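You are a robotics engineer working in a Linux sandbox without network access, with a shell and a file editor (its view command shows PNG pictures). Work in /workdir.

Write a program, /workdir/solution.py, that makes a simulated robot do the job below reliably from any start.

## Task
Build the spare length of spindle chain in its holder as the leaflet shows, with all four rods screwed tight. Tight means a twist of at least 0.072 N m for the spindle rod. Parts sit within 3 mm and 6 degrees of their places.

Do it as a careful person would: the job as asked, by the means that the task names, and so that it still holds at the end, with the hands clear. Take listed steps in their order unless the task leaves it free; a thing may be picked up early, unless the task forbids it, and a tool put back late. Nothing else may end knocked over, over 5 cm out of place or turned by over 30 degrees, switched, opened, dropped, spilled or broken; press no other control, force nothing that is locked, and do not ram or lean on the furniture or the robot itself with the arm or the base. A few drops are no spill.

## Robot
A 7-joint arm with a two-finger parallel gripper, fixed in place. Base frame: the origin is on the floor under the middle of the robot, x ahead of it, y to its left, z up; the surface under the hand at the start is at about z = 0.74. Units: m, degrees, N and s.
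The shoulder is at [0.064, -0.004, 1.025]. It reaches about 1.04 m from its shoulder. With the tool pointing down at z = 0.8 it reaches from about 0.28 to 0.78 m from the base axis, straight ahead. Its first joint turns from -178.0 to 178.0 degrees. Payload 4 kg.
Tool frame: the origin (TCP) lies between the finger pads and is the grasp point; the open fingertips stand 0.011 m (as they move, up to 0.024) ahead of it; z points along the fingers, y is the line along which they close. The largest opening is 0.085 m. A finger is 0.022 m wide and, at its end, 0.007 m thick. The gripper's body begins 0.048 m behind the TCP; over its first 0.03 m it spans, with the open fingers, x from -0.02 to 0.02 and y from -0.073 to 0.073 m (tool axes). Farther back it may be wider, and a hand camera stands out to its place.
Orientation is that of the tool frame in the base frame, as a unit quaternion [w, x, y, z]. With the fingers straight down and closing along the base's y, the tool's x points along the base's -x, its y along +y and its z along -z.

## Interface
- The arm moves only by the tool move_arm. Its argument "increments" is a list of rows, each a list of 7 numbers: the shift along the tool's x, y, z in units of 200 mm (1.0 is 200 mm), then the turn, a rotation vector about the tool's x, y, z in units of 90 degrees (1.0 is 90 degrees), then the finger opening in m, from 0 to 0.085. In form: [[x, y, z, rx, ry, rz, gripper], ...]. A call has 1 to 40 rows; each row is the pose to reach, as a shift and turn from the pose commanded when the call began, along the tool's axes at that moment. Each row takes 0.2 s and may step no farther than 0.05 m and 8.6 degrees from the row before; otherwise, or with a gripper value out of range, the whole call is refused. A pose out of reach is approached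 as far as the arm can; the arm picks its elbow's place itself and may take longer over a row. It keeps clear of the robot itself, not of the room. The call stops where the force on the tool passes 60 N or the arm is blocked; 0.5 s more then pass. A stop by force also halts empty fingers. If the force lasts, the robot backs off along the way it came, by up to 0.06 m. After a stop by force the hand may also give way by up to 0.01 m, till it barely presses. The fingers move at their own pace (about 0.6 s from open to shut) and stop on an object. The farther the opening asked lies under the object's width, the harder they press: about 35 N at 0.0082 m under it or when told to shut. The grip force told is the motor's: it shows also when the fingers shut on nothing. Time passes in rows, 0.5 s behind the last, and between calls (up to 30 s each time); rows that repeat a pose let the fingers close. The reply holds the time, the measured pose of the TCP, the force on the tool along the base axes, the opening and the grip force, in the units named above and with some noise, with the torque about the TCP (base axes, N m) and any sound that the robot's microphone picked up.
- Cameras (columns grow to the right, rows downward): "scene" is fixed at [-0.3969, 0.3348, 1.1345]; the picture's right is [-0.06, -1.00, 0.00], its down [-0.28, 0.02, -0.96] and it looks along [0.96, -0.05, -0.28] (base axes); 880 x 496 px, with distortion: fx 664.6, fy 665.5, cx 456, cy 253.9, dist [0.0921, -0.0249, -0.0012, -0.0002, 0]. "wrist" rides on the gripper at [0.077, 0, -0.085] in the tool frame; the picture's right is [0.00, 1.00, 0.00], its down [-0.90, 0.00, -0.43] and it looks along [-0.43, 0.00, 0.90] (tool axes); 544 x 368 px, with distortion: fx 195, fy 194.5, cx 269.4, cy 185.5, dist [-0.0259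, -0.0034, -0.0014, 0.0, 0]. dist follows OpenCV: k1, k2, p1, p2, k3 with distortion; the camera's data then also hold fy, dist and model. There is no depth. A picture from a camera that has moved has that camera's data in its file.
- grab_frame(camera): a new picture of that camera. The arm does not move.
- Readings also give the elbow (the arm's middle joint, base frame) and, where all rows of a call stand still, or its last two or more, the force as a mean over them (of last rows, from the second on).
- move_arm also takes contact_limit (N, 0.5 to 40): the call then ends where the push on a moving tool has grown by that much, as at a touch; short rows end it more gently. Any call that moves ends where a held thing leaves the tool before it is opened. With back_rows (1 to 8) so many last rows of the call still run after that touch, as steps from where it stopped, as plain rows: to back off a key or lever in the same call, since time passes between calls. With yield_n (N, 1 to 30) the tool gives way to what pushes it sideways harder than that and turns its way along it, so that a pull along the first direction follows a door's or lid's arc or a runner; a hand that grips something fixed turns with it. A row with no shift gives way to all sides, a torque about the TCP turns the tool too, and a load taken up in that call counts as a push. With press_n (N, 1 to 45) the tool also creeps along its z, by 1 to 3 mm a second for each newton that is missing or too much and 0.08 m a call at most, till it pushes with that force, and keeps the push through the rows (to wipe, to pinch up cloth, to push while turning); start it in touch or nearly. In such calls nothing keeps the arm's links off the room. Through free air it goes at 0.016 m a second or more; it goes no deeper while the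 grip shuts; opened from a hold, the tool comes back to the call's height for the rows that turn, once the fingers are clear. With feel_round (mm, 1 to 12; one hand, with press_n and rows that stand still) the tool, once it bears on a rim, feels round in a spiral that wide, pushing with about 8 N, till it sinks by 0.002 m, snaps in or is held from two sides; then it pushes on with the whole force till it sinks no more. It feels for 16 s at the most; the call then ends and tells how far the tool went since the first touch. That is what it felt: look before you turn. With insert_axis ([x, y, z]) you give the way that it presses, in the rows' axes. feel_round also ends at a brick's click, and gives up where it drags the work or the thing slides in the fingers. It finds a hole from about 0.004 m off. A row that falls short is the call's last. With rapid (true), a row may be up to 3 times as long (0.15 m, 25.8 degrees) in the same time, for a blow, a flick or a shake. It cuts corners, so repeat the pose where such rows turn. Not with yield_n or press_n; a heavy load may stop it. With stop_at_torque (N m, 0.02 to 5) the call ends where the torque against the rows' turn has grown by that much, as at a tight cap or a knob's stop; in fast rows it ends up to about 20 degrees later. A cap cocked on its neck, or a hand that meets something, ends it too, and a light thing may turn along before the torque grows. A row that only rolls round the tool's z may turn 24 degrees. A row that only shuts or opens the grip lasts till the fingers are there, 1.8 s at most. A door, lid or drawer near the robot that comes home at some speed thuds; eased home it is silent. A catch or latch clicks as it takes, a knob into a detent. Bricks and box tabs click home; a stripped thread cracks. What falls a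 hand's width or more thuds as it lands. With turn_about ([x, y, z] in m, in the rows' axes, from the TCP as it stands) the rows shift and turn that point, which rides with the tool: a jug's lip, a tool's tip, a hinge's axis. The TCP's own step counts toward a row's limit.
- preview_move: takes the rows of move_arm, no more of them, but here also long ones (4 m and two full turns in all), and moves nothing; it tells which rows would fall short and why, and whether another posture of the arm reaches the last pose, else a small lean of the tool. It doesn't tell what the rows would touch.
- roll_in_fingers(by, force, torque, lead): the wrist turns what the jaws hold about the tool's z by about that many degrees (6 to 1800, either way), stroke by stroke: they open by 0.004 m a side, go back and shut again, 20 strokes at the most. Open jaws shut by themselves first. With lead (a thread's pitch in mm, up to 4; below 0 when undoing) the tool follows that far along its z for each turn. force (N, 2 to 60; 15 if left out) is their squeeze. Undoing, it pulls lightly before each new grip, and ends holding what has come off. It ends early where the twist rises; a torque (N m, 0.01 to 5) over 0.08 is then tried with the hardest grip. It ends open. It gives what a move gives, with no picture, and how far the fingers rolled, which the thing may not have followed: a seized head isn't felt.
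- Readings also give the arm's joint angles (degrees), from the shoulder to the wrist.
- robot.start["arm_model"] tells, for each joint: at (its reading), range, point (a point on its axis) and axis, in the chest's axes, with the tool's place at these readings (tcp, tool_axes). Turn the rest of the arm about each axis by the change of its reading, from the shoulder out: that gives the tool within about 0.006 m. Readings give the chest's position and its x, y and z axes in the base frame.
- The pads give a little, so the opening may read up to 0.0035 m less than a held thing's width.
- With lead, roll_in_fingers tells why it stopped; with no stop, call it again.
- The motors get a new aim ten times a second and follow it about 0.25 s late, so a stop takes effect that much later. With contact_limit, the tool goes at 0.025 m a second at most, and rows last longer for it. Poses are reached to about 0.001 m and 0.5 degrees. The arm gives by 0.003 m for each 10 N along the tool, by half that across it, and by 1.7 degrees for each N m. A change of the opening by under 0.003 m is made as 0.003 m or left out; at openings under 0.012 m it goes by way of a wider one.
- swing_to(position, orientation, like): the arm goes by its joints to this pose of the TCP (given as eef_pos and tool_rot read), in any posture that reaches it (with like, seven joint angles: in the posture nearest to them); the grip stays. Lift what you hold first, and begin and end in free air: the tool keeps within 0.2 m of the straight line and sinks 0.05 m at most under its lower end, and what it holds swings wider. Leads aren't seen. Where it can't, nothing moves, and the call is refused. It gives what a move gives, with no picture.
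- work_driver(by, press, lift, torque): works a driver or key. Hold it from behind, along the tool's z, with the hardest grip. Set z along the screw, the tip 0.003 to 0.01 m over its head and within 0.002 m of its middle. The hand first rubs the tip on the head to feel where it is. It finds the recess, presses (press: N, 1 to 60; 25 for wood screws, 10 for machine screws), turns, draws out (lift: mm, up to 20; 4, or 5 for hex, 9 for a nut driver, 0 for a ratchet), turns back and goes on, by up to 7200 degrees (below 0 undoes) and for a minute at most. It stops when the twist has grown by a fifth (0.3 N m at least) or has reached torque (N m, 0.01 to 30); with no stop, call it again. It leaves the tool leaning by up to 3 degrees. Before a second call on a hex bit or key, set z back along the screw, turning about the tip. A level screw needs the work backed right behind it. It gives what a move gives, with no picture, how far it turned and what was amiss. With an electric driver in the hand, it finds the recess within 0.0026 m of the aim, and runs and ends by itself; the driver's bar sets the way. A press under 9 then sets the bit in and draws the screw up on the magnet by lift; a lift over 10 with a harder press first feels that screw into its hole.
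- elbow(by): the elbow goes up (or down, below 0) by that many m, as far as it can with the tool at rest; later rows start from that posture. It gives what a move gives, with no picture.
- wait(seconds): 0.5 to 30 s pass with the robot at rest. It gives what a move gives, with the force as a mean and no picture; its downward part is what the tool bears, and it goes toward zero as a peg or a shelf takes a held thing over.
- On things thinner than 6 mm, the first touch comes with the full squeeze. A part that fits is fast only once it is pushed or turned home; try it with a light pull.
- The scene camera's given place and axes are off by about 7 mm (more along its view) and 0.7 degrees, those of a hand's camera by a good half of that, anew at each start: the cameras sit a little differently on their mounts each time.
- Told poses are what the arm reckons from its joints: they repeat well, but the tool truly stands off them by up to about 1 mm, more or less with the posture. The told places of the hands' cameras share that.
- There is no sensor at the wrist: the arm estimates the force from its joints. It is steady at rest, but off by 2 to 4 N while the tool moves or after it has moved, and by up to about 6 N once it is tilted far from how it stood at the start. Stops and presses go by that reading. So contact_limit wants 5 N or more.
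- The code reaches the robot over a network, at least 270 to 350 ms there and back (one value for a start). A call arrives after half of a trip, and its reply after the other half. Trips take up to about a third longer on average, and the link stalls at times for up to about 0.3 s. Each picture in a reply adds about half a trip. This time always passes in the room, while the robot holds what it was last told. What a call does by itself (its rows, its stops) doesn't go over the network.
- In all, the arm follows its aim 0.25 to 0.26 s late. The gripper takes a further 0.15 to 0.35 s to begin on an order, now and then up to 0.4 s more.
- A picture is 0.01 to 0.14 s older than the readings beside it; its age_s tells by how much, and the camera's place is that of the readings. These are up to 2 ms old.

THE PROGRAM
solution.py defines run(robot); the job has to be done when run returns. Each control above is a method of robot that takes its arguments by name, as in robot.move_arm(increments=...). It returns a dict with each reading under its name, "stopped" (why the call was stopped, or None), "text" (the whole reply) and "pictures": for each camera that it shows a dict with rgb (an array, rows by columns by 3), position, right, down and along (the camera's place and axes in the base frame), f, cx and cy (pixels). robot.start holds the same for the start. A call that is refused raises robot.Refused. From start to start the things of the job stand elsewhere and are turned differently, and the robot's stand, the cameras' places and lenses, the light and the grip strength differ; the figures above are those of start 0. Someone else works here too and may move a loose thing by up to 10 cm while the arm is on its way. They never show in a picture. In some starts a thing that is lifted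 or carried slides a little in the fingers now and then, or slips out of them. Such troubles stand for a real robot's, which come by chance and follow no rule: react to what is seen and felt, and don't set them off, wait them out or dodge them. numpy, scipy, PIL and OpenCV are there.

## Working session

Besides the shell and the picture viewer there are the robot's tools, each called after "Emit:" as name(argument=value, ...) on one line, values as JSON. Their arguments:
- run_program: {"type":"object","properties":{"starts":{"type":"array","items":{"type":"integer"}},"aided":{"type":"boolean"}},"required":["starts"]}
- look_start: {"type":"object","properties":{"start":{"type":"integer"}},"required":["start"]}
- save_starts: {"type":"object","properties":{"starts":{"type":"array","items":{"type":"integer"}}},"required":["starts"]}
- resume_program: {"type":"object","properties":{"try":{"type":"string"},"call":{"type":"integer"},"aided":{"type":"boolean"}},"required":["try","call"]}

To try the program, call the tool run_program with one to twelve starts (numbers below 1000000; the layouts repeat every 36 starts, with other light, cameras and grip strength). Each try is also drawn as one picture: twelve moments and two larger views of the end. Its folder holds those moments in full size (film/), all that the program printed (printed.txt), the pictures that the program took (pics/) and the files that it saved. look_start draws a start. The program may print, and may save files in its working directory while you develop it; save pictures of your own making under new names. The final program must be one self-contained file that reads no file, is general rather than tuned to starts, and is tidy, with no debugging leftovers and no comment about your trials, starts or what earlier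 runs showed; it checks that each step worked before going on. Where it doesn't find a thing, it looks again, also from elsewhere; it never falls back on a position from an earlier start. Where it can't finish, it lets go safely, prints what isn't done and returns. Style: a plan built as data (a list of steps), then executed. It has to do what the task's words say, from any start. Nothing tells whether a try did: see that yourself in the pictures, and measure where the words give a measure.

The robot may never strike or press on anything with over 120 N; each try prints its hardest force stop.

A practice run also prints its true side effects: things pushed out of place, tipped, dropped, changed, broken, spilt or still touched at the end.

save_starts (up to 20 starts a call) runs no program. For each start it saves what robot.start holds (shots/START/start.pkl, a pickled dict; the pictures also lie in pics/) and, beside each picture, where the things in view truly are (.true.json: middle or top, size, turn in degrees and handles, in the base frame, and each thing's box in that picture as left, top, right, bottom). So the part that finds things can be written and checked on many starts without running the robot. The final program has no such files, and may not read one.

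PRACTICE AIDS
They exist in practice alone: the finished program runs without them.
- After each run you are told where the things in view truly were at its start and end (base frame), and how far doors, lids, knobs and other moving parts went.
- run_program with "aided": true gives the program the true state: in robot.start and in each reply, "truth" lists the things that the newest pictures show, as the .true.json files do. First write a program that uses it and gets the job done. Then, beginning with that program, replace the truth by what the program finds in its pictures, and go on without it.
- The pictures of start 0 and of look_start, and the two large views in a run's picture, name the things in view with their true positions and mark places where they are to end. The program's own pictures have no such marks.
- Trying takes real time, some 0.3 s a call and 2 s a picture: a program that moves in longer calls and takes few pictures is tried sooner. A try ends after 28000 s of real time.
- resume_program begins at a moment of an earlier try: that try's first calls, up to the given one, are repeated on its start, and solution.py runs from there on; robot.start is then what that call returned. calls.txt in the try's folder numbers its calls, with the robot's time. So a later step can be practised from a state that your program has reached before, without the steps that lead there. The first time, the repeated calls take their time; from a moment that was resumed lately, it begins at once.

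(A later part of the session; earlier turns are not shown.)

```bash
cd /workdir; cat src/e_*.py src/f_*.py src/g_*.py
```

```text
# ---------------------------------------------------------------- keeping clear of things

AMPLE = 12 * MM
SURE = 0.4      # the score from which a find is hardly ever mistaken


def box_gap(points, boxes):
    """The least distance between points and boxes; below 0 where a point lies inside one."""
    if not len(points):
        return np.inf
    excess = np.maximum(boxes[:, 0] - points[:, None], points[:, None] - boxes[:, 1])
    return (length(np.maximum(excess, 0)) + np.minimum(excess.max(-1), 0)).min()


def kinds(items):
    return Counter(item.kind for item in items)


class Bench:
    """What stands on the bench: the holder, the loose and the built parts, and all else."""

    def __init__(self, holder, views):
        self.holder = holder
        self.surface = holder.raised(-HOLDER_TOP)
        self.finds, self.loose, self.built, self.missed, self.mishaps = [], [], [], [], []
        self.mat = self.scenery = np.zeros((0, 3))
        self.first_views = views

    def take_stock(self, views, wanted):
        """Find the wanted number of parts of each kind, and what else is in the way."""
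        chart = Chart(views, self.surface, 0.5, 0.32, 1.25 * MM)
        claims = [claim for kind in wanted for claim in standing_claims(chart, kind)]
        for kind, place in self.mishaps:
            now, before = (Chart(each[:len(SURVEY)], place, 0.2, 0.2, 1.25 * MM) for each in (views, self.first_views))
            claims += dropped_claims(now, before, kind) if wanted[kind] else []
        self.finds = [thing for thing in self.loose if measure(best_views(views, thing.base.p), thing, 1.5) > 0.6]
        self.finds += [rated(views, claim) for claim in claims]
        for thing in self.finds:
            thing.score /= 1 + sum(other.kind == thing.kind and length(thing.middle - other.middle) < 8 * MM
                                   for other in self.missed)
        self.choose(views, wanted)

    def choose(self, views, wanted):
        """Take the best of the finds off the chain for the loose parts."""
        self.finds = [thing for thing in sorted(self.finds, key=lambda thing: -thing.score)
                      if (abs(self.holder.into(thing.middle)[:2]) > CHAIN_HALF).any()]
        self.loose = []
        for thing in self.finds:
            if (thing.score > 0.15 and kinds(self.loose)[thing.kind] < wanted[thing.kind]
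                    and all(apart(thing, other) for other in self.loose)):
                self.loose.append(thing)
        self.mat, self.scenery = self.carve(Chart(views, self.surface, 0.6, 0.45, 4 * MM))

    @property
    def sure(self):
        return [thing for thing in self.loose if thing.score > SURE and not thing.fallen]

    def doubts(self, kind):
        """The likeliest finds of this kind that are not sure, each at a place of its own."""
        def odds(thing):
            near = any(length(thing.middle - place.p) < 0.15 for other, place in self.mishaps if other == kind)
            return thing.score * (1 + 4 * near)

        doubts = []
        for thing in sorted(self.finds, key=odds, reverse=True):
            if (thing.kind == kind and all(apart(thing, other) for other in self.sure)
                    and all(length(thing.middle - other.middle) > 0.02 for other in doubts)):
                doubts.append(thing)
        return doubts[:3]

    def settle_doubt(self, claim, views):
        """Replace the unsure finds round a claim by what near views show there; true if that is a part."""
        near = [thing for thing in self.sure + self.built if length(thing.middle - claim.middle) < 0.12]
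        thing = locate(views, claim, self.holder, near)
        note('located', np.round(claim.middle, 3), np.round(thing.middle, 3), thing.score, round(thing.pose.lean / DEG), thing.propped)
        found = bool(thing.score > 0.45)
        self.finds = [thing] * found + [other for other in self.finds if other in near or other.kind != claim.kind
                                        or length(other.middle - claim.middle) > 0.02]
        self.missed += [claim] * (not found)
        return found

    def note_mishap(self, kind, point):
        """Remember to look for a dropped part of this kind round a point."""
        if all(kind != other or length((place.p - point)[:2]) > 0.1 for other, place in self.mishaps):
            self.mishaps.append((kind, Pose(point).at_height(self.surface.p[2])))

    def carve(self, chart):
        """Points of open mat, and points on what is neither mat nor a known thing nor seen through.

        Narrow patches are taken for low things such as the rack, wide ones for steep slopes
        such as the leaflet; what lies under the plates is no higher than they are.
        """
        def see_through(height):
            return np.any([(weight > 0.003) & (values[..., 0] < 0.3) for weight, values in chart.looks(height)], 0)

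        mat = cv2.morphologyEx(see_through(0).astype(np.uint8), cv2.MORPH_OPEN, np.ones((2, 2), np.uint8))
        solid = cv2.fillConvexPoly(np.zeros_like(mat), cv2.convexHull(cv2.findNonZero(mat)), 1) > mat
        solid &= (abs(self.holder.into(chart.points)[..., :2]) > HOLDER_HALF + 7 * MM).any(-1)
        ceiling = np.maximum(0.035, 2.5 * chart.cell * cv2.distanceTransform(solid.astype(np.uint8), cv2.DIST_L2, 3))
        for thing in self.loose:
            gap = footprint_gap(chart.points, thing.cloud)
            if thing.fallen or thing.base.p[2] < self.surface.p[2] + 2 * MM:
                solid &= gap > 9 * MM
            elif thing.kind == 'outer plate':
                ceiling[gap < 0.04] = REST_HEIGHT
        heights = np.r_[8, 13, 20, 27, 34:220:10] * MM
        levels = []
        for height in heights:
            solid = cv2.morphologyEx((solid & (ceiling >= height) & ~see_through(height)).astype(np.uint8),
                                     cv2.MORPH_OPEN, np.ones((3, 3), np.uint8)) > 0
            levels.append(solid)
        inner = binary_erosion(np.array(levels[:1] + levels))[1:]
        layer, row, column = np.nonzero(np.array(levels) & ~inner)
        open_mat = binary_erosion(mat, iterations=6)[::4, ::4]
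        return chart.points[::4, ::4][open_mat], chart.points[row, column] + UP * heights[layer, None]

    def free_spots(self):
        """Spots of open mat, the roomiest near the holder first."""
        room = np.minimum(footprint_gap(self.mat, self.obstacles()), 0.07)
        return self.mat[np.argsort(0.1 * length(self.mat - self.holder.p) - room)]

    def obstacles(self, but=None):
        face = np.mgrid[-88:89:8, -28:29:7, :1].reshape(3, -1).T * MM
        clouds = [thing.cloud for thing in self.loose + self.built if thing is not but]
        return np.vstack([self.scenery, self.holder.out(HOLDER.cloud), self.holder.out(face), *clouds])


def clearance(obstacles, tool, opening, load=None):
    """How near the hand and its load (a Thing in the tool frame) come to the obstacles."""
    points = tool.into(obstacles)
    x, y, z = points.T
    near = (abs(y) < 0.095) & (z < 0.04) & ((abs(x) < 0.035) | (z < -0.065) & (abs(x) < 0.12))
    gap = box_gap(points[near], hand_boxes(opening))
    if load:
        cloud, points = load.shape.cloud, load.pose.into(points)
        gap = min(gap, box_gap(points[length(points[:, :2]) < 0.04], np.array([[cloud.min(0), cloud.max(0)]])))
    return min(gap, AMPLE)


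def route(arm, obstacles, goal, load=None):
    """Waypoints up, across and down to a goal: the lowest way that is clear, else the clearest."""
    start, opening, ways = arm.aim, max(arm.opening, arm.grip), []
    obstacles = obstacles[length((obstacles - (start.p + goal.p) / 2)[:, :2]) < length(goal.p - start.p) / 2 + 0.3]
    aside = np.cross(UP, level(goal.p - start.p))

    def poses_along(*points):
        return [pose for a, b in zip(points, points[1:]) for pose in arm.way(a, b, 0.015)]

    def room(poses):
        return min(clearance(obstacles, pose, opening, load) for pose in poses)

    def leg_room(end, top):
        """A leg may come as near to things as its lower end already is."""
        return room(poses_along(end, top)) + AMPLE + 1 * MM - room([end])

    for rise in np.arange(0, 0.2, 0.02):
        first, last = (arm.pulled_in(end.at_height(max(start.p[2], goal.p[2]) + rise)) for end in (start, goal))
        legs, straight = min(leg_room(start, first), leg_room(goal, last)), arm.way(first, last)
        for offset in (0, 0.07, -0.07):
            points = [first, arm.pulled_in(straight[len(straight) // 2].shifted(aside * offset)), last]
            poses = poses_along(*points)
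            gap = min(legs, room(poses)) - 6 * MM * (not all(map(arm.passes, poses)))
            if gap >= AMPLE:
                return points + [goal]
            ways.append((gap - 0.01 * rise, points + [goal]))
    gap, points = max(ways, key=lambda way: way[0])
    if gap < 0:
        raise Trouble('there is no clear way')
    return points


# ---------------------------------------------------------------- choosing a grasp

@dataclass(frozen=True)
class Grip:
    """A way to hold a part, in mm of its base: the width there and where the fingertips lie."""
    width: float
    height: float
    lengthwise: bool = False
    aside: float = 0.0          # along the pads
    across: float = 0.0         # along the line in which they close
    lowest: float = 1.5         # for the low corner of a leaning fingertip
    highest: float = np.inf     # for the middle of a fingertip
    rough: bool = False         # good only for moving the part to a better place

    def tip_height(self, tilt, floor=-np.inf):
        return max(self.height, max(self.lowest, floor) + 11 * np.sin(abs(tilt)))

    def tool(self, tilt, floor=-np.inf):
        """The tool's pose in the part's base; no fingertip goes below floor."""
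        yaw = np.pi / 2 * self.lengthwise
        axes = hand_axes(yaw, tilt)
        tips = turn(UP * yaw) @ [self.aside, self.across, self.tip_height(tilt, floor)] * MM
        return Pose(tips - axes[:, 2] * fingertip(self.width * MM), axes)


SPIGOT, SHAFT = Grip(6, 102, True), Grip(10, 93, True)
GRIPS = {
    'pin link': (Grip(41, 12.5, True, lowest=12.5),),
    'inner link': (Grip(14, 1.5), Grip(14, 1.5, aside=8), Grip(14, 1.5, aside=-8), Grip(49, 1.5, True),
                   Grip(49, 12.2, True)),
    'steel bush': (Grip(13, 6), Grip(13, 6, aside=7), Grip(13, 6, aside=-7)),
    'outer plate': (Grip(49, -5, True, lowest=-5.5, highest=1),),
    'spindle rod': (SPIGOT,),
    'spindle collar': (Grip(20, 8), Grip(20, 14), Grip(20, 8, aside=5), Grip(20, 8, aside=-5)),
}
PRESSES = {
    'pin link': Grip(28, 31, True), 'inner link': Grip(8, 17), 'steel bush': Grip(9, 17),
    'outer plate': Grip(8, 3), 'spindle rod': Grip(0, 133, True), 'spindle collar': Grip(12, 22),
}
LYING_WIDTHS = {'pin link': 41, 'inner link': 49, 'steel bush': 13, 'spindle rod': 10, 'spindle collar': 20}
TILTS = np.array([0, 10, 18, 25, 32, -10, -20]) * DEG
STEEP_TILTS = np.array([55, -40]) * DEG
LOOK_HEIGHT = 45 * MM


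@dataclass
class Grasp:
    thing: Thing
    width: float
    spin: float
    within: Pose
    opening: float
    slack: float    # how far short of its depth it still holds
    rough: bool
    merit: float

    @property
    def tool(self):
        return self.thing.base.spun(self.spin) @ self.within


def hand_fits(arm, bench, tool, opening):
    """Whether the arm reaches a pose and the way down to it, with the hand's body over the mat."""
    return (arm.reaches(tool) and arm.reaches(tool.raised(LOOK_HEIGHT + 10 * MM))
            and lowest_points(tool, opening)[1] > bench.surface.p[2] + AMPLE)


def pinches(thing):
    """Grips round slices of a part just as it lies, with their spins and costs."""
    for spin, aside in product(np.arange(4) * np.pi / 2, range(-64, 65, 4)):
        points = Pose().spun(spin).into(thing.rest.out(thing.shape.cloud)) / MM
        middle, half = points[:, 0].mean(), np.ptp(points[:, 0]) / 2
        piece, core = (points[abs(points[:, 0] - middle - aside) < reach] for reach in (11, 6))
        if abs(aside) < half and len(core) > 8 and np.ptp(piece[:, 1]) < min(60, np.ptp(core[:, 1]) + 1):
            (_, left, low), (_, right, _) = piece.min(0), piece.max(0)
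            grip = Grip(right - left, low + 1, aside=middle + aside, across=(left + right) / 2, lowest=low + 0.5,
                        rough=True)
            yield grip, spin, 0.1 * abs(aside) + 2 * (grip.width < half) + 8 * (not thing.fallen)


def grasps(bench, thing, steep):
    """All ways to take a thing, each with a merit for its plainness.

    Steep grasps lean over the upper end of a lying part, so that a quarter turn stands it up.
    """
    floor = (bench.surface.p[2] - thing.base.p[2]) / MM + 0.5
    if steep:
        holds = [(Grip(LYING_WIDTHS[thing.kind], 1, lowest=0.5), spin, 0) for spin in (0, np.pi)]
    elif thing.fallen:
        holds = pinches(thing)
    else:
        holds = [(grip, spin * DEG, 3 * (rank > 0)) for rank, grip in enumerate(GRIPS[thing.kind])
                 for spin in range(0, 360, 180 if thing.turns else 15)]
        holds += pinches(thing) if thing.kind == 'outer plate' and floor > -1 else []
    for (grip, spin, cost), tilt, play in product(holds, STEEP_TILTS if steep else TILTS, (5, 3)):
        slack = grip.highest - grip.tip_height(tilt, floor)
        grasp = Grasp(thing, grip.width * MM, spin, grip.tool(tilt, floor), (grip.width + 2 * play) * MM,
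                      (slack + 1 if slack < np.inf else 3) * MM, grip.rough,
                      (1.5 * (play - 5) - cost - 0.15 * abs(tilt) / DEG * (not steep)) * MM)
        if slack >= 0 and (not steep or thing.kind in EITHER_END_UP or grasp.tool.R[:, 2] @ thing.pose.R[:, 2] < 0):
            yield grasp


def best_grasp(arm, bench, thing, steep=False, failed=()):
    """The plainest grasp that the arm reaches with room for the open hand, or None.

    Grasps like those that failed (poses of the tool) count for less.  The hand is slimmer than
    its boxes, so a small overlap is allowed as a last resort.
    """
    obstacles = bench.obstacles(but=thing)
    obstacles = obstacles[(length(obstacles - thing.base.p) < 0.3) & (obstacles[:, 2] > thing.base.p[2] + 1 * MM)]
    options, best = list(grasps(bench, thing, steep)), None
    for grasp in options:
        tool = grasp.tool
        grasp.merit -= 0.01 * abs(arm.twist(tool)) / DEG * MM + sum(
            3 * MM + 5 * MM * (length(rotvec(tool.R.T @ other.R)) < 20 * DEG)
            for other in failed if length(other.p - tool.p) < 25 * MM)
    for grasp in sorted(options, key=lambda grasp: -grasp.merit):
        if best and grasp.merit + AMPLE <= best.merit:
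            break
        if hand_fits(arm, bench, grasp.tool, grasp.opening):
            room = min(clearance(obstacles, grasp.tool.raised(rise), grasp.opening) for rise in (0, LOOK_HEIGHT))
            grasp.merit += room + 2 * min(room - 2 * MM, 0)
            if room > (-6 if thing.score > SURE else -2) * MM and (not best or grasp.merit > best.merit):
                best = grasp
    return best


# ---------------------------------------------------------------- looking about

SURVEY_HEIGHT = 0.205
SURVEY = [(along * way, across) for across, way in ((0.09, 1), (-0.11, -1)) for along in (-0.3, -0.1, 0.1, 0.3)]
WIDER_SURVEY = [(along * way, across) for across, way in ((-0.2, 1), (-0.03, -1), (0.13, 1))
                for along in (-0.4, -0.2, 0, 0.2, 0.4)]
CLOSE_LOOKS = np.array([(90, 0), (45, 25), (0, 0), (-45, -12), (-90, 10)]) * DEG


class Eyes:
    """Takes the hand camera to where it can see, and takes the pictures."""

    def __init__(self, robot, arm):
        self.robot, self.arm, self.camera = robot, arm, Camera()

    def view(self, picture):
        self.camera.note_mount(self.arm.pose, picture)
        return View(picture, self.camera, self.arm.opening)

    def look(self):
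        return self.view(self.robot.grab_frame(camera='wrist')['pictures']['wrist'])

    def look_down_on(self, spot, z):
        """A view from as nearly over a spot as the arm gets with the tool at height z."""
        self.arm.rise_to(z)
        outward = (spot - self.arm.shoulder) * [1, 1, 0]
        for pull in np.arange(0, 1, 0.05):
            over = spot - pull * outward * (1 - 0.45 / length(outward))
            for tilt in np.array([20, 30, 10, 0]) * DEG:
                axes = hand_axes(self.arm.bearing(spot), tilt)
                pose = Pose(over - axes @ self.camera.mount.p, axes).at_height(z)
                if self.arm.reaches(pose):
                    self.arm.move(pose, grip=0.085)
                    return self.look()
        raise Trouble('no viewpoint is within reach')

    def find_holder(self):
        """The holder's rough pose, its y axis away from the robot, and a view from over it."""
        view = self.view(self.robot.start['pictures']['wrist'])
        height, bearing = self.arm.pose.p[2], self.arm.bearing(self.arm.pose.p)
        self.arm.straighten()
        for swing in np.array([0, -30, 30, -60, 60, -90, 90]) * DEG:
            for guess in holder_candidates(view):
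                view = self.look_down_on(guess.p, SURFACE_GUESS + SURVEY_HEIGHT)
                guess = min(holder_candidates(view) or [guess], key=lambda pose: length(pose.p - guess.p))
                holder, match = sight_holder(view, guess)
                if match > 0.85:
                    backward = holder.R[:, 1] @ (holder.p - self.arm.shoulder) < 0
                    return holder.spun(np.pi * backward), view
            view = self.look_down_on(upright(self.arm.shoulder, bearing + swing).out([0.5, 0, 0]), height)
        raise Trouble('the holder is not to be seen')

    def survey(self, holder, stations):
        return [self.look_down_on(holder.out([along, across, 0]), holder.p[2] - HOLDER_TOP + SURVEY_HEIGHT)
                for along, across in stations]

    def circle(self, holder):
        """Near views of the holder from all sides, for the calibration."""
        poses = [Pose(holder.p + UP * 0.1, hand_axes(self.arm.bearing(holder.p) + yaw, tilt))
                 for yaw, tilt in CLOSE_LOOKS]
        self.arm.move(poses[0].at_height(self.arm.aim.p[2]))
        return [self.look() for pose in poses if self.arm.reaches(pose) and self.arm.move(pose)]
```

```bash
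cd /workdir; cat src/h_*.py src/i_*.py; cat exp/log.py
```

```text
# ---------------------------------------------------------------- handling parts

LET_GO, SQUEEZE = 3 * MM, 12 * MM


class Hands:
    """Picks parts up, carries them, stands them up and sets them down."""

    def __init__(self, arm, eyes, bench):
        self.arm, self.eyes, self.bench = arm, eyes, bench
        self.load, self.width, self.failed = None, 0.0, []

    def travel(self, goal):
        self.arm.go(*route(self.arm, self.bench.obstacles(), goal, self.load))

    def plan_grasp(self, thing, steep=False):
        return best_grasp(self.arm, self.bench, thing, steep, self.failed)

    def inspect(self, spot):
        """Near views of a spot from several sides, each from as low as is clear."""
        arm, obstacles, views = self.arm, self.bench.obstacles(), []
        arm.grip = 0.085
        for yaw, tilt in CLOSE_LOOKS[::2]:
            for height in np.arange(0.07, 0.2, 0.02):
                pose = Pose(spot + UP * height, hand_axes(arm.bearing(spot) + yaw, tilt))
                if arm.reaches(pose) and clearance(obstacles, pose, arm.grip) >= AMPLE:
                    self.travel(pose)
                    views.append(self.eyes.look())
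                    break
        return views

    def fetch(self, kind):
        """Take an upright part of this kind; where only fallen ones are left, stand one up first."""
        things = [thing for thing in self.bench.loose if thing.kind == kind]
        options = [grasp for grasp in map(self.plan_grasp, things) if grasp]
        grasp = max(options, default=None, key=lambda grasp: (
            not grasp.rough, grasp.merit - 0.02 * length(grasp.thing.pose.p - self.bench.holder.p)))
        self.pick(self.plan_grasp(self.stand_up(grasp.thing)) if grasp and grasp.rough else grasp)

    def stand_up(self, thing):
        """Turn a fallen part upright; if the hand cannot lean there, first lay it where it can."""
        def roomy(lying):
            grasp = self.plan_grasp(lying, steep=True)
            return grasp and grasp.merit > 6 * MM

        if thing.propped or not thing.lying:
            self.pick(self.plan_grasp(thing))
            self.bench.loose.remove(self.put_down(thing.rest))
            raise Trouble(f'the {thing.kind} has been moved to open mat and has to be found again')
        if not roomy(thing):
            self.pick(self.plan_grasp(thing))
            thing = self.put_down(thing.rest, roomy)
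        self.pick(self.plan_grasp(thing, steep=True))
        if self.load.pose.R[2, 2] > 0:
            self.load.pose = self.load.pose.nudged([0, 0, self.load.shape.cloud[:, 2].max(), np.pi, 0, 0])
        return self.put_down()

    def pick(self, grasp):
        if not grasp:
            raise Trouble('no such part is to be seen within reach')
        arm, thing = self.arm, grasp.thing
        self.failed.append(grasp.tool)
        arm.grip = max(grasp.opening, 0.04)
        self.travel(grasp.tool.raised(LOOK_HEIGHT))
        before = thing.pose  # dev
        match = measure([self.eyes.look()], thing, 4)
        note('look', before.inverse() @ thing.pose, match, grasp.width / MM, round(grasp.tool.lean / DEG), round(grasp.merit / MM), round(arm.twist(grasp.tool) / DEG))
        if match < (0.5 if thing.score > SURE else 0.4):
            self.bench.missed.append(thing)
            raise Trouble(f'the {thing.kind} is no longer where it was')
        arm.grip = grasp.opening
        arm.settle(grasp.tool.raised(LOOK_HEIGHT - 10 * MM))
        self.reach_down(grasp)
        arm.set_grip(grasp.width - SQUEEZE)
        note('grip', arm.opening, arm.reading['finger_force'])
        give = (9 if grasp.rough else 4) * MM
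        if not max(1.5 * MM, grasp.width - give) < arm.opening < grasp.width + give / 2:
            arm.set_grip(grasp.opening)
            raise Trouble(f'the fingers missed the {thing.kind}')
        self.failed.pop()
        self.bench.loose.remove(thing)
        base = arm.pose.inverse() @ thing.base.spun(0 if grasp.rough or thing.lying else grasp.spin)
        base = base.shifted([0, grasp.within.inverse().p[1] - base.p[1], 0])
        self.load, self.width = Thing(thing.kind, base @ thing.rest), grasp.width
        if not (grasp.rough or thing.lying or thing.kind == 'spindle rod'):
            self.measure_load(self.eyes.look(), (1, 0.5, 0, 0, 0, 3))
        arm.go(arm.aim.raised(LOOK_HEIGHT))

    def reach_down(self, grasp):
        """Lower the open fingers round a part; where they have to graze what it lies on, feel for that."""
        arm, tool, mat = self.arm, grasp.tool, self.bench.surface.p[2]
        grazes = grasp.thing.propped or lowest_points(tool, grasp.width)[0] < mat + 1.2 * MM
        swing = lowest_points(tool, grasp.opening)[0] - lowest_points(tool, grasp.width)[0]
        touched = arm.lower(arm.aim.at_height(tool.p[2] - grazes * (swing + 8 * MM)), step=(2 if grazes else 4) * MM)
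        note('reach', touched, tool.inverse() @ arm.pose, swing / MM)
        if touched and arm.pose.p[2] > tool.p[2] + grasp.slack:
            raise Trouble(f'the fingers met something beside the {grasp.thing.kind}')
        if grazes or touched:
            arm.go(arm.aim.raised(swing + 0.5 * MM))

    def measure_load(self, view, spread, search=()):
        """Fit the held part; the spread is in level axes with x across the pads and z down."""
        load, tool = self.load, view.tool
        spread = np.array(spread, float) * [1, 1, 1, 1, 1, not load.shape.round]
        frame = Pose(tool.out([0, 0, fingertip(self.arm.opening) - 8 * MM]),
                     hand_axes(np.arctan2(tool.R[0, 1], -tool.R[1, 1])))
        pose, match = fit([view], load.shape, tool @ load.pose, spread, search, frame)
        note('load', frame.inverse() @ pose @ (tool @ load.pose).inverse() @ frame, match)
        if match > 0.4:
            load.pose = tool.inverse() @ pose

    def release(self, play=LET_GO):
        self.load = None
        self.arm.set_grip(self.width + 2 * play)

    def put_down(self, rest=Pose(), suits=lambda thing: True):
        """Set the held part on open mat, resting in the given way, at a place that suits."""
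        arm, load, obstacles = self.arm, self.load, self.bench.obstacles()
        opening = self.width + 10 * MM
        yaws = np.arange(0, 360, 15) * DEG
        for spot in self.bench.free_spots()[:150]:
            things = [Thing(load.kind, upright(spot, yaw) @ rest, rest) for yaw in yaws]
            for thing in sorted(things, key=lambda thing: abs(arm.twist(thing.pose @ load.pose.inverse()))):
                tool = thing.pose @ load.pose.inverse()
                if (hand_fits(arm, self.bench, tool, opening) and clearance(obstacles, tool, opening, load) >= AMPLE
                        and suits(thing)):
                    self.travel(tool.raised(25 * MM))
                    arm.lower(tool.raised(-15 * MM))
                    note('put', tool.p, tool.inverse() @ arm.pose, round(tool.lean / DEG), round(arm.twist(tool) / DEG))
                    arm.move(arm.aim.raised(1 * MM))
                    self.release(5 * MM)
                    self.bench.loose.append(thing)
                    arm.go(arm.aim.raised(LOOK_HEIGHT))
                    return thing
        raise Trouble(f'there is no room to put the {load.kind} down')


# ---------------------------------------------------------------- the job

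@dataclass(frozen=True)
class Step:
    """Put a part on the holder's axis; in mm from the middle of the holder's top face."""
    kind: str
    along: float
    level: float    # where the part's underside ends
    entry: float    # the top of the rails, pins or rod that it has to find
    play: float     # how far off it may be and still go in

    def __str__(self):
        return f'{self.kind} at {self.along:+g} mm'

    @property
    def seat(self):
        return Pose([self.along * MM, 0, self.level * MM])

    @property
    def rise(self):
        return (self.entry - self.level) * MM


PINS = (-52.5, -17.5, 17.5, 52.5)
PLAN = [
    *(Step('pin link', along, level=0, entry=8.5, play=0.6) for along in (-35, 35)),
    Step('inner link', 0, level=3, entry=31, play=1.2),
    *(Step('steel bush', along, level=3, entry=31, play=1.2) for along in (-52.5, 52.5)),
    *(Step('outer plate', along, level=20, entry=31, play=1.2) for along in (-35, 35)),
    *(Step('spindle rod', along, level=23, entry=31, play=1.2) for along in PINS),
    *(Step('spindle collar', along, level=123, entry=156, play=2.2) for along in PINS),
]
ATTEMPTS = 8
HOVER = 14 * MM
HOME, PAD_GIVE = 2 * MM, 0.7 * MM
SNUG_TWIST, TIGHT_TWIST = 0.06, 0.12    # N m; the leaflet's tight is 0.072
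PROBES = np.array([(0, 0)] + [(radius * np.cos(angle), radius * np.sin(angle)) for radius, count in ((1.3, 6), (2.5, 12))
                              for angle in np.arange(count) * 2 * np.pi / count])


class Job:
    """Carries the plan out, checks each step and goes on from what it finds after any trouble."""

    def __init__(self, robot):
        self.robot, self.arm = robot, Arm(robot)
        self.eyes = Eyes(robot, self.arm)
        self.bench = self.hands = None
        self.to_do, self.placed = list(PLAN), False

    # ------------------------------------------------------------ knowing the bench

    def get_bearings(self, attempt):
        self.eyes.camera.correction = np.zeros(9)
        holder, first = self.eyes.find_holder()
        far = self.eyes.survey(holder, SURVEY + WIDER_SURVEY * (attempt > 0))
        near = [first] + self.eyes.circle(holder)
        holder, match = calibrate(self.eyes.camera, near, far, holder)
        if match < 0.75:
            raise Trouble('the camera could not be calibrated on the holder')
        self.bench = Bench(holder, far)
        self.bench.take_stock(near + far, kinds(self.to_do))
        self.hands = Hands(self.arm, self.eyes, self.bench)

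    def holder_in(self, views):
        """The holder's pose as these views have it, which cancels most of what arm and camera err."""
        load = self.hands.load
        hiders = self.bench.built + ([Thing(load.kind, views[0].tool @ load.pose)] if load else [])
        holder, match = fit(views, HOLDER, self.bench.holder, (1, 1, 0, 0, 0, 0.3), hiders=hiders)
        note('holder', self.bench.holder.inverse() @ holder, match)
        return holder if match > 0.5 else self.bench.holder

    def make_room(self):
        """Move to open mat any collar that the hand could hardly get at once the rods stand."""
        bench, hands = self.bench, self.hands
        later = copy(bench)
        later.built = [Thing(step.kind, bench.holder @ step.seat) for step in PLAN]
        for thing in [thing for thing in bench.loose if thing.kind == 'spindle collar']:
            now, then = (best_grasp(self.arm, each, thing) for each in (bench, later))
            if now and (not then or then.merit < min(0, now.merit - 2 * MM)):
                hands.pick(now)
                hands.put_down(thing.rest)

    # ------------------------------------------------------------ putting a part in

    def best_seat(self, step):
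        """The held part's seat, spun so that the arm reaches it with room for the hand, or None."""
        arm, load, obstacles, options = self.arm, self.hands.load, self.bench.obstacles(), []
        for spin in np.arange(0, 360, 180 if load.turns else 45):
            seat = step.seat.spun(spin * DEG)
            tool = self.bench.holder @ seat @ load.pose.inverse()
            if arm.reaches(tool) and arm.reaches(tool.raised(step.rise + HOVER)):
                room = clearance(obstacles, tool.raised(min(step.rise, 12 * MM)), arm.opening + 2 * LET_GO)
                options.append((min(room, 3 * MM) // MM, spin % 180 == 0, -abs(arm.twist(tool)), seat))
        return max(options, key=lambda option: option[:3])[3] if options else None

    def insert(self, step):
        hands = self.hands
        seat = self.best_seat(step)
        if not seat:
            hands.pick(hands.plan_grasp(hands.put_down()))
            raise Trouble('the arm did not reach the seat with that grasp')
        hover = (self.bench.holder @ seat @ hands.load.pose.inverse()).raised(step.rise + HOVER)
        if step.kind == 'spindle rod':
            self.catch_thread(step, seat, hover)
        else:
            hands.travel(hover)
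            view = self.eyes.look()
            hands.measure_load(view, (1, 0.4, 0.3, 0.5, 1, 2), ((0, 2, 0.5),))
            target = self.holder_in([view]) @ seat
            (self.lay_in_pocket if step.kind == 'pin link' else self.slip_on)(step, target)
        self.placed = True
        hands.release()

    def lay_in_pocket(self, step, target):
        """Land between the rails, then slide off the middle block or the end wall into the pocket."""
        arm, goal = self.arm, target @ self.hands.load.pose.inverse()
        outward = level(target.p - self.bench.holder.p) * MM
        self.probe(goal.raised(step.rise).shifted(-0.5 * outward), step.rise + 5 * MM, 3 * MM, step.play)
        for push in (2, -2, 3):
            if arm.pose.p[2] > goal.p[2] + 1 * MM:
                aside = goal.shifted(push * outward)
                arm.move(aside.at_height(arm.pose.p[2] + 0.5 * MM), aside.raised(-1 * MM), goal.raised(-1 * MM),
                         step=0.5 * MM)
                note('slid', goal.inverse() @ self.arm.pose, self.arm.reading['ft_force'])

    def slip_on(self, step, target):
        """Lower the part on its pins as far as the fingers have room; from there it slides home."""
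        arm, goal, obstacles = self.arm, target @ self.hands.load.pose.inverse(), self.bench.obstacles()
        depth = next(depth for depth in np.arange(step.rise - 0.5 * MM, 0, -0.5 * MM)
                     if depth <= max(5 * MM, step.rise - 15 * MM)
                     or clearance(obstacles, goal.raised(step.rise - depth), arm.opening + 2 * LET_GO) > 1 * MM)
        self.probe(goal.raised(step.rise), depth, min(depth - 1.5 * MM, 6 * MM), step.play)

    def catch_thread(self, step, seat, hover):
        """Touch the pin's tip beside the rod's bore; a rod that has caught the thread sits lower."""
        arm, hands, load = self.arm, self.hands, self.hands.load
        back = -level(hover.R[:, 0])
        hands.travel(hover.shifted(back * 14 * MM))
        view = self.eyes.look()
        hands.measure_load(view, (0.3, 0.3, 0, 0.5, 3, 0), ((4, 6, 0.4),))
        tip = (self.holder_in([view]) @ seat).raised(step.rise)
        beside = (tip @ load.pose.inverse()).shifted(back * 4.5 * MM)
        arm.settle(beside.raised(8 * MM))
        if not arm.lower(arm.aim.at_height(beside.p[2] - 8 * MM)) or arm.pose.p[2] < beside.p[2] - 5 * MM:
            raise Trouble('the rod missed its pin')
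        note('tip', beside.inverse() @ arm.pose)
        load.pose = arm.pose.inverse() @ (arm.pose @ load.pose).at_height(tip.p[2])
        view = self.eyes.look()
        hands.measure_load(view, (0.3, 0.3, 0, 0.5, 2, 0), ((4, 2, 0.25),))
        arm.go(arm.aim.raised(4 * MM))
        entry = (self.holder_in([view]) @ seat @ load.pose.inverse()).raised(step.rise)
        self.probe(entry, 8 * MM, 1.2 * MM, step.play)

    def probe(self, entry, depth, enough, play):
        """Lower the part by depth from its entry, there and round about, until it sinks enough."""
        arm = self.arm
        for x, y in PROBES * play * MM:
            arm.settle(entry.shifted(self.bench.holder.R @ [x, y, 1.5 * MM]))
            touched = arm.lower(arm.aim.at_height(entry.p[2] - depth))
            note('probe', x / MM, y / MM, touched, entry.inverse() @ arm.pose)
            if entry.p[2] - arm.pose.p[2] > enough:
                return
            arm.go(arm.aim.at_height(entry.p[2] + 4 * MM))
        raise Trouble(f'the {self.hands.load.kind} did not go in')

    # ------------------------------------------------------------ screwing a rod

    def take_rod(self, rod, grip):
        """Put the open fingers round an upright rod, with the last joint wound back."""
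        arm = self.arm
        tool = min((rod.spun(spin) @ grip.tool(0) for spin in (0, np.pi)), key=lambda pose: abs(arm.twist(pose)))
        arm.grip = (grip.width + 8) * MM
        if length((arm.aim.p - tool.p)[:2]) > 30 * MM:
            self.hands.travel(tool.raised(LOOK_HEIGHT))
        arm.go(arm.aim.at_height(max(arm.aim.p[2], tool.p[2] + 12 * MM)), tool.raised(12 * MM))
        arm.settle(tool)

    def roll(self, calls, **options):
        """Turn the rod in with the fingers until the twist rises to the torque."""
        for _ in range(calls):
            self.arm.take(self.robot.roll_in_fingers(lead=1, **options))
            self.arm.grip, text = self.arm.opening, self.arm.reading['text']
            note('roll', self.arm.pose.p, self.arm.reading['joint angles'][6], [l for l in text.split('\n') if 'stop' in l or 'rolled' in l])
            if 'twist at the wrist rose' in text:
                return True
            if 'hold nothing' in text:
                raise Trouble('the rod is not between the fingers')
        return False

    def screw(self, step):
        rod = self.bench.holder @ step.seat
        self.take_rod(rod.raised(5.5 * MM), SPIGOT)
        self.roll(4, by=1800, force=15, torque=SNUG_TWIST)
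        self.take_rod(rod, SHAFT)
        if not self.roll(3, by=120, force=30, torque=TIGHT_TWIST):
            raise Trouble('the rod did not come tight')

    # ------------------------------------------------------------ checking and going on

    def press_home(self, step):
        """Press on the top of the step's part; how much too high that lies (below 0: nothing is there)."""
        arm, grip, obstacles = self.arm, PRESSES[step.kind], self.bench.obstacles()
        tool = max((self.bench.holder @ step.seat.spun(spin) @ grip.tool(0) for spin in (0, np.pi)), key=lambda pose: (
            arm.reaches(pose), clearance(obstacles, pose.raised(AMPLE), grip.width * MM) > 5 * MM, -abs(arm.twist(pose))))
        arm.go(arm.aim.raised(LOOK_HEIGHT))
        arm.grip = grip.width * MM
        self.hands.travel(tool.raised(step.rise + HOVER))
        arm.settle(tool.raised(step.rise + 5 * MM))
        arm.lower(arm.aim.at_height(tool.p[2] - 7 * MM))
        excess = arm.pose.p[2] + PAD_GIVE - tool.p[2]
        note('press', tool.inverse() @ arm.pose, arm.stopped, arm.opening)
        arm.go(arm.aim.at_height(tool.p[2] + step.rise + HOVER))
        return excess

    def confirm(self, step):
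        """Make sure that the part is home; one that is caught on the way is taken again."""
        excess = self.press_home(step)
        thing = Thing(step.kind, (self.bench.holder @ step.seat).raised(excess))
        if excess < -HOME:
            raise Trouble(f'the {step.kind} is not in its place')
        if excess > HOME:
            if step.kind != 'spindle rod':
                self.bench.loose.append(thing)
                self.hands.pick(self.hands.plan_grasp(thing))
                self.placed = False
            raise Trouble(f'the {step.kind} is not home')
        self.bench.built.append(thing)

    def recover(self, step, attempt):
        """Get clear; take a part that will not go in afresh, or look where the parts now are."""
        arm, hands, bench = self.arm, self.hands, self.bench
        if not hands.load:
            bench.note_mishap(step.kind, arm.pose.p)
        arm.move(arm.aim.raised(LOOK_HEIGHT))
        arm.straighten()
        if hands.load:
            if attempt % 2 == 0 or hands.load.kind != step.kind:
                hands.put_down()
            return
        views = self.eyes.survey(bench.holder, SURVEY + WIDER_SURVEY * (attempt % 2 == 0))
        bench.take_stock(views, kinds(self.to_do))
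        missing = kinds(bench.sure)[step.kind] < kinds(self.to_do)[step.kind]
        note('stock', missing, [(np.round(t.base.p, 3).tolist(), round(float(t.score), 2), int(t.lying), int(t.propped)) for t in bench.loose if t.kind == step.kind])
        self.placed = (self.placed or missing) and self.press_home(step) > -HOME
        if missing and not self.placed:
            for claim in bench.doubts(step.kind):
                if bench.settle_doubt(claim, hands.inspect(claim.middle)):
                    break
            bench.choose(views, kinds(self.to_do))
            note('stock', [(np.round(t.base.p, 3).tolist(), round(float(t.score), 2), int(t.lying), int(t.propped)) for t in bench.loose if t.kind == step.kind])

    def do(self, step, attempt):
        note('STEP', step)
        if attempt:
            self.recover(step, attempt)
        if not self.placed:
            if not self.hands.load:
                if step.kind == 'spindle rod' and attempt < 2:
                    self.make_room()
                self.hands.fetch(step.kind)
            self.insert(step)
        if step.kind == 'spindle rod':
            self.screw(step)
        self.confirm(step)
        self.to_do.remove(step)
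        self.placed = False

    def get_clear(self, attempt):
        if self.hands and self.hands.load:
            self.arm.move(self.arm.aim.raised(LOOK_HEIGHT))
            self.hands.put_down()
        self.arm.move(self.arm.aim.raised(LOOK_HEIGHT))

    def persist(self, name, action, attempts=ATTEMPTS):
        """Try an action until it goes through; true if it did."""
        for attempt in range(attempts):
            try:
                action(attempt)
                return True
            except (Trouble, self.robot.Refused) as trouble:
                print(f'{name}: {trouble}')
                if isinstance(trouble, Slip) and self.hands and self.hands.load:
                    self.bench.note_mishap(self.hands.load.kind, self.arm.pose.p)
                    self.hands.load, self.placed = None, False
        return False


def run(robot):
    job = Job(robot)
    if job.persist('finding the holder', job.get_bearings, 3):
        for step in PLAN:
            if not job.persist(step, partial(job.do, step)):
                break
    job.persist('getting clear', job.get_clear, 2)
    print('Not done: ' + ', '.join(map(str, job.to_do)) if job.to_do else 'The chain is built and its rods are tight.')


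import pickle, traceback
_run = run
_print, _lines, _state = print, [], {}
def print(*words):
    _lines.append(' '.join(map(str, words)))
class Logged:
    def __init__(s, robot): s.r, s.start, s.Refused, s.shots, s.last, s.n, s.tag = robot, robot.start, robot.Refused, [], robot.start, 0, ''
    def __getattr__(s, name):
        def call(**kw):
            r = _state.get('hook', lambda s, name, kw: getattr(s.r, name)(**kw))(s, name, kw); s.n += 1
            if name == 'grab_frame' and len(s.shots) < 260:
                load = s.job.hands and s.job.hands.load
                s.shots.append(dict(tag=s.tag, n=s.n, pic=r['pictures'][kw['camera']], truth=r.get('truth'), load=load and (load.kind, load.pose.p, load.pose.R),
                                    read={k: v for k, v in s.last.items() if k not in ('pictures', 'truth')}))
            elif 'eef_pos' in r:
                s.last = r
                if r['stopped'] and ('contact_limit' not in kw or 'left' in r['stopped']) and name == 'move_arm' or 'sound' in r['text'] or 'reach' in r['text'] or name == 'swing_to':
                    print('  !', s.n, name, r['stopped'], [l for l in r['text'].split('\n') if 'sound' in l or 'reach' in l], r['joint angles'])
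            return r
        return call
def note(*words):
    robot = _state['robot']
    if words[0] == 'STEP': robot.tag = str(words[1])
    def f(w):
        if isinstance(w, Pose): return '[%s|%s]' % (' '.join('%.1f' % v for v in w.p / MM), ' '.join('%.1f' % v for v in rotvec(w.R) / DEG))
        return '%.4g' % w if isinstance(w, float) else str(w)
    print('' if words[0] == 'STEP' else '  ', robot.n, *map(f, words))
_init = Job.__init__
def _init2(self, robot):
    _init(self, robot); robot.job = self
Job.__init__ = _init2
def run(robot):
    r = _state['robot'] = Logged(robot)
    try:
        _state.get('main', _run)(r)
    except Exception:
        print(traceback.format_exc()[-900:].replace('\n ', '\n'))
    job = r.job
    pickle.dump(dict(shots=r.shots, start=robot.start), open('shots.pkl', 'wb'))
    if job.bench:
        h = job.bench.holder
        pickle.dump((job.eyes.camera.correction, h.p, h.R), open('cal.pkl', 'wb'))
    open('log.txt', 'w').write('\n'.join(_lines) + '\n')
    _print('\n'.join([l[:120] for l in _lines if l[:1] not in ' '][-14:]))
```

```bash
cd /workdir; ls runs | tail -20; grep -n -A28 "spindle rod at +52.5" runs/024_*741998*/log.txt | head -120
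```

```text
021_start3685
022_start3607
022_start3646
022_start3685
023_start3607
023_start3646
023_start3685
023_start3710
024_start308544
024_start41405
024_start430141
024_start556460
024_start632451
024_start741998
024_start776340
024_start821698
024_start880005
024_start882227
024_start922546
024_start945249
118: 346 STEP spindle rod at +52.5 mm
119-   348 look [-0.8 0.2 0.0|0.0 0.0 0.0] 0.9608 6 0 12 3
120-   353 reach False [-0.3 -0.1 0.8|-0.1 -0.3 -0.2] 0
121-   354 grip 0.0067 35.9
122-   357 load [0.1 0.4 0.0|0.1 -0.5 0.0] 0.7686
123-   357 holder [0.3 0.7 0.0|0.0 0.0 -0.2] 0.9015
124-   362 tip [1.2 0.2 2.5|0.0 0.4 -0.1]
125-   363 load [-0.0 0.2 -0.0|0.2 0.7 -0.0] 0.7479
126-   364 holder [0.4 1.0 0.0|0.0 0.0 -0.0] 0.9549
127-   368 probe 0 0 True [0.8 -0.1 -0.4|0.1 -0.2 0.1]
128-   374 probe 1.56 0 True [0.5 1.8 -0.5|0.6 0.0 0.0]
129-   380 probe 0.78 1.351 True [1.8 0.8 -2.3|-0.6 0.1 0.0]
130-   385 probe -0.78 1.351 True [1.6 -1.0 -2.3|-0.1 -0.1 0.1]
131-   389 probe -1.56 1.91e-16 True [-0.6 -1.6 -2.7|0.2 -0.1 0.0]
132-   393 probe -0.78 -1.351 True [-1.8 -0.4 -2.6|0.2 0.0 0.0]
133-   398 probe 0.78 -1.351 True [-1.8 1.0 -2.5|0.2 0.2 0.0]
134-   403 probe 3 0 True [0.2 3.6 -2.7|-0.0 -0.3 0.0]
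135-   407 probe 2.598 1.5 True [2.1 2.6 -2.3|-0.3 0.2 0.0]
136-   411 probe 1.5 2.598 True [2.7 1.5 -2.3|0.1 0.1 0.1]
137-   414 probe 1.837e-16 3 True [2.6 0.0 -1.2|0.1 0.0 -0.5]
138-   419 probe -1.5 2.598 False [2.9 -1.9 5.7|0.1 -0.1 0.0]
139-   426 roll [ 0.4851 -0.0832  0.9075] 13.8 ['fingers rolled: 0.0', 'stopped: the jaws are shut, and hold nothing']
140:spindle rod at +52.5 mm: the rod is not between the fingers
141: 426 STEP spindle rod at +52.5 mm
142-   443 stock False [([0.467, -0.031, 0.746], 0.4, 0, 0)]
143-   448 press [0.3 -0.1 6.8|0.1 -0.1 -0.0] False 0
144-   451 look [-0.0 -0.0 0.0|0.0 0.0 0.0] 0.02337 6 10 1 4
145:spindle rod at +52.5 mm: the spindle rod is no longer where it was
146: 451 STEP spindle rod at +52.5 mm
147-   498 stock True [([0.534, -0.066, 0.741], 0.29, 1, 0)]
148-   505 press [0.1 0.3 6.9|0.2 -0.0 0.2] False 0
149-   512 located [ 0.523 -0.066  0.747] [ 0.519 -0.063  0.768] 0.6542 69 True
150-   512 stock [([0.528, -0.064, 0.743], 0.65, 1, 1)]
151-   514 look [-0.2 -0.8 -2.1|0.0 -0.1 0.0] 0.5983 9.837 20 7 4
152-   518 reach False [2.5 0.0 8.0|0.1 0.1 -0.1] 0.157
153-   520 grip 0.0109 35.5
154-   523 put [ 0.37402813 -0.0270714   0.77534137] [0.1 -0.4 2.6|-0.2 0.0 0.1] 20 -55
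155:spindle rod at +52.5 mm: the spindle rod has been moved to open mat and has to be found again
156: 526 STEP spindle rod at +52.5 mm
157-   544 stock True [([0.373, -0.023, 0.741], 0.76, 1, 0)]
158-   551 press [0.1 -0.5 7.1|0.1 0.2 0.1] False 0
159-   558 located [ 0.367 -0.013  0.747] [ 0.367 -0.014  0.747] 0.7282 88 False
160-   558 stock [([0.373, -0.024, 0.741], 0.73, 1, 0)]
161-   560 look [0.0 -0.1 -2.9|-0.0 -0.1 0.0] 0.5998 10 40 11 -54
162-   562 reach True [1.6 -0.1 1.1|-0.1 0.0 -0.1] 0.1334
163-   564 grip 0.0109 36
164-   567 put [ 0.45314967 -0.21263193  0.83444558] [-1.8 -0.2 0.9|0.1 -0.0 0.3] 52 74
165-   572 look [0.3 0.4 0.0|0.0 0.0 0.0] 0.9804 6 0 12 -4
166-   575 reach False [0.2 0.0 0.3|-0.2 0.3 -0.1] 0
167-   576 grip 0.0067 35.8
168-   579 load [0.2 0.4 -0.0|0.2 -0.7 0.0] 0.8319
169-   579 holder [0.2 0.6 0.0|0.0 0.0 -0.2] 0.9776
170-   584 tip [0.5 -0.4 -0.0|0.1 -0.2 0.0]
171-   585 load [0.1 0.1 0.0|0.0 -0.1 0.0] 0.8
172-   586 holder [0.4 0.5 0.0|0.0 0.0 -0.2] 0.9701
173-   591 probe 0 0 True [0.2 -0.2 0.6|-0.1 0.3 -0.0]
174-   597 probe 1.56 0 True [0.4 1.8 -0.1|0.1 -0.4 -0.0]
175-   603 probe 0.78 1.351 True [1.3 0.3 2.2|0.1 0.4 -0.0]
176-   607 roll [ 0.4839 -0.0829  0.9051] -175.2 ['fingers rolled: 950.0']
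177-   608 roll [ 0.4848 -0.0832  0.9021] -175.4 ['fingers rolled: 900.0']
178-   609 roll [ 0.4847 -0.0833  0.901 ] -81 ['fingers rolled: 296.0', 'stopped: the twist at the wrist rose to the torque asked for']
179-   612 roll [ 0.4854 -0.0831  0.8936] -4.1 ['fingers rolled: 22.0', 'stopped: the twist at the wrist rose to the torque asked for']
180-   616 press [1.2 0.0 1.2|0.0 0.3 0.1] True 0
181- 617 STEP spindle collar at -52.5 mm
182-   619 look [0.4 -0.5 0.0|0.0 0.0 0.0] 0.8759 20 0 12 2
183-   622 reach False [-0.0 -0.2 0.7|-0.2 -0.3 -0.2] 0.6139
184-   623 grip 0.02 36
```

```bash
cd /workdir; grep -h " tip " runs/024_*/log.txt | awk '{print $3,$4,$5}' | tr '\n' ';'; echo; for d in runs/024_*; do echo $d; grep -A8 " tip " $d/log.txt | grep -E "tip|probe" | sed -E 's/\|.*//' | awk '{printf "%s ", ($2=="tip" ? "\n  TIP " $NF : $5 ":" $NF)}'; echo; done
```

```text
[-0.4 0.2 -0.1|-0.2;[-0.1 0.0 0.2|0.1;[1.0 0.6 -0.4|0.1;[0.3 0.9 0.2|-0.0;[0.2 -0.1 0.3|-0.2;[0.6 0.0 0.1|-0.1;[0.3 0.5 -0.0|0.2;[-0.2 0.2 -0.2|0.0;[0.1 0.4 -0.2|-0.0;[0.1 0.7 -0.1|-0.1;[0.0 -0.0 -0.1|0.0;[1.0 0.3 0.0|0.4;[0.4 -0.9 0.1|0.1;[-0.4 0.1 0.2|-0.1;[0.6 0.5 0.1|0.0;[0.3 -0.2 0.0|0.1;[0.6 0.9 0.0|-0.0;[-0.1 0.4 0.1|0.1;[0.7 0.2 -0.2|-0.1;[0.9 0.2 -0.1|0.2;[0.1 -0.2 0.1|-0.0;[0.1 -0.3 0.3|-0.1;[0.3 0.2 -0.0|-0.1;[1.2 0.2 2.5|0.0;[0.5 -0.4 -0.0|0.1;[0.5 0.1 -0.0|-0.2;[0.5 0.3 0.1|-0.1;[0.1 0.3 0.2|-0.3;[-0.1 0.2 -0.0|0.0;[0.1 0.6 0.0|-0.0;[-0.1 -0.8 0.1|-0.1;[0.5 -0.5 0.2|-0.1;[0.7 -0.6 -0.1|-0.1;[0.7 0.1 0.1|-0.0;[0.6 0.1 0.2|-0.1;[0.7 -0.1 0.1|0.1;[-0.0 0.2 0.2|-0.2;[0.1 0.2 -0.0|0.1;[0.7 0.3 0.2|-0.2;[0.5 0.1 0.1|-0.2;[0.2 1.0 0.0|-0.1;[0.5 0.2 -0.1|-0.2;[0.7 0.2 -0.2|-0.1;[0.3 -0.7 -0.0|-0.1;[0.5 0.5 -0.3|-0.0;[-0.1 0.0 0.1|0.1;[0.1 0.4 0.1|-0.1;[0.1 0.3 -0.0|0.1;[0.3 0.3 -0.1|-0.3;
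runs/024_start308544

  TIP -0.1 True:2.2 
  TIP 0.2 True:1.6 
  TIP -0.4 True:2.3 
  TIP 0.2 True:2.1 
runs/024_start41405

  TIP 0.3 True:2.1 
  TIP 0.1 True:1.8 
  TIP -0.0 True:2.2 
  TIP -0.2 True:2.1 
runs/024_start430141

  TIP -0.2 True:2.3 
  TIP -0.1 True:0.4 True:-0.0 True:0.1 True:2.1 
  TIP -0.1 True:2.2 
  TIP 0.0 True:2.3 
runs/024_start556460

  TIP 0.1 True:1.9 
  TIP 0.2 True:0.5 True:0.0 True:2.0 
  TIP 0.1 True:-0.1 True:0.1 True:1.7 
  TIP 0.0 True:2.0 
runs/024_start632451

  TIP 0.0 True:2.1 
  TIP 0.1 True:2.0 
  TIP -0.2 True:2.3 
  TIP -0.1 True:2.4 
runs/024_start741998

  TIP 0.1 True:2.2 
  TIP 0.3 True:0.5 True:-0.4 True:1.6 
  TIP -0.0 True:2.1 
  TIP 2.5 True:-0.4 True:-0.5 True:-2.3 True:-2.3 True:-2.7 True:-2.6 
  TIP -0.0 True:0.6 True:-0.1 True:2.2 
runs/024_start776340

  TIP -0.0 True:1.7 
  TIP 0.1 True:2.1 
  TIP 0.2 True:2.0 
  TIP -0.0 True:2.2 
runs/024_start821698

  TIP 0.0 True:0.1 True:0.1 True:2.1 
  TIP 0.1 True:2.1 
  TIP 0.2 True:1.9 
  TIP -0.1 True:2.2 
runs/024_start880005

  TIP 0.1 True:2.1 
  TIP 0.2 True:0.5 True:-0.1 True:2.1 
  TIP 0.1 True:1.9 
  TIP 0.2 True:2.0 
runs/024_start882227

  TIP -0.0 True:1.0 True:0.0 True:2.1 
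  TIP 0.2 True:1.9 
  TIP 0.1 True:2.0 
  TIP 0.0 True:0.7 True:-0.1 True:2.1 
runs/024_start922546

  TIP -0.1 True:2.2 
  TIP -0.2 True:2.0 
  TIP -0.0 True:2.1 
  TIP -0.3 True:2.0 
runs/024_start945249

  TIP 0.1 True:2.2 
  TIP 0.1 True:2.1 
  TIP -0.0 True:2.3 
  TIP -0.1 True:2.2 
```

```bash
cd /workdir; cat runs/024_start880005/log.txt | grep -n -B12 -A12 "did not get" | cut -c1-220 | head -80; head -30 runs/024_start880005/calls.txt | cut -c1-200
```

```text
77-   219 holder [-0.4 -0.2 0.0|0.0 0.0 0.0] 1
78-   224 tip [0.7 0.1 0.1|-0.0 -0.3 -0.1]
79-   225 load [0.2 0.1 -0.0|0.1 0.1 -0.0] 0.8091
80-   226 holder [-0.1 -0.2 0.0|0.0 0.0 0.1] 1
81-   231 probe 0 0 True [1.2 0.0 2.1|0.1 -0.0 0.0]
82-   235 roll [ 0.4845 -0.0249  0.9051] -155.1 ['fingers rolled: 940.0']
83-   236 roll [ 0.4866 -0.0245  0.9024] -155.3 ['fingers rolled: 900.0']
84-   237 roll [ 0.4848 -0.0252  0.9015] -64.4 ['fingers rolled: 296.0', 'stopped: the twist at the wrist rose to the torque asked for']
85-   243 roll [ 0.4846 -0.0271  0.8931] 36.4 ['fingers rolled: 2.0', 'stopped: the twist at the wrist rose to the torque asked for']
86-   250 press [1.0 -0.4 1.2|0.1 0.1 0.2] True 0
87- 251 STEP spindle rod at -17.5 mm
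88-  ! 252 move_arm None ['out of reach, approached as far as the arm can: row 7 (row 7: joint 1 at its end (1 is at the shoulder); short by 0.025 m and 2.0 degrees)'] [-175.4, -62.5, -88.3, 70.4, -64.1, 100.4, 55.0]
89:spindle rod at -17.5 mm: the arm did not get where it was sent
90- 252 STEP spindle rod at -17.5 mm
91-  ! 253 move_arm None ['out of reach, approached as far as the arm can: row 2 (row 2: joint 1 at its end (1 is at the shoulder); short by 0.023 m and 0.0 degrees)'] [-175.3, -62.7, -83.9, 68.7, -65.9, 104.3, 55.5]
92-  ! 254 move_arm None ['out of reach, approached as far as the arm can: row 1 (row 1: joint 1 at its end (1 is at the shoulder); short by 0.02 m and 1.0 degrees)'] [-175.2, -55.8, -93.0, 67.1, -57.0, 99.4, 51.3]
93-  ! 256 swing_to None [] [-35.4, 0.1, -8.8, 89.8, 0.1, 89.8, 0.2]
94-   272 stock False [([0.556, -0.27, 0.745], 0.93, 0, 0), ([0.556, -0.366, 0.745], 0.89, 0, 0), ([0.556, -0.318, 0.745], 0.87, 0, 0)]
95-   274 look [0.3 -1.0 0.0|0.0 0.0 0.0] 0.9118 6 0 12 -12
96-   279 reach False [-0.3 -0.2 0.7|0.0 0.0 -0.1] 0
97-   280 grip 0.0068 34.4
98-   283 load [0.3 -0.1 0.0|0.1 -0.9 0.0] 0.8333
99-   283 holder [-0.2 0.1 0.0|0.0 0.0 0.1] 1
100-   288 tip [0.6 0.1 0.2|-0.1 -0.1 0.1]
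101-   289 load [0.3 -0.0 -0.0|0.1 0.1 -0.0] 0.8165
1 5.1 s move_arm
2 6.9 s move_arm
3 7.2 s grab_frame
4 9.4 s move_arm
5 11.7 s move_arm
6 12.1 s grab_frame
7 14.2 s move_arm
8 14.5 s grab_frame
9 16.5 s move_arm
10 16.8 s grab_frame
11 18.8 s move_arm
12 19.1 s grab_frame
13 21.3 s move_arm
14 21.6 s grab_frame
15 23.8 s move_arm
16 24.1 s grab_frame
17 26.1 s move_arm
18 26.4 s grab_frame
19 28.9 s move_arm
20 29.2 s grab_frame
21 32.3 s move_arm
22 33.7 s move_arm
23 34.0 s grab_frame
24 36.4 s move_arm
25 36.7 s grab_frame
26 39.1 s move_arm
27 39.5 s grab_frame
28 41.9 s move_arm
29 42.2 s grab_frame
30 44.6 s move_arm
```

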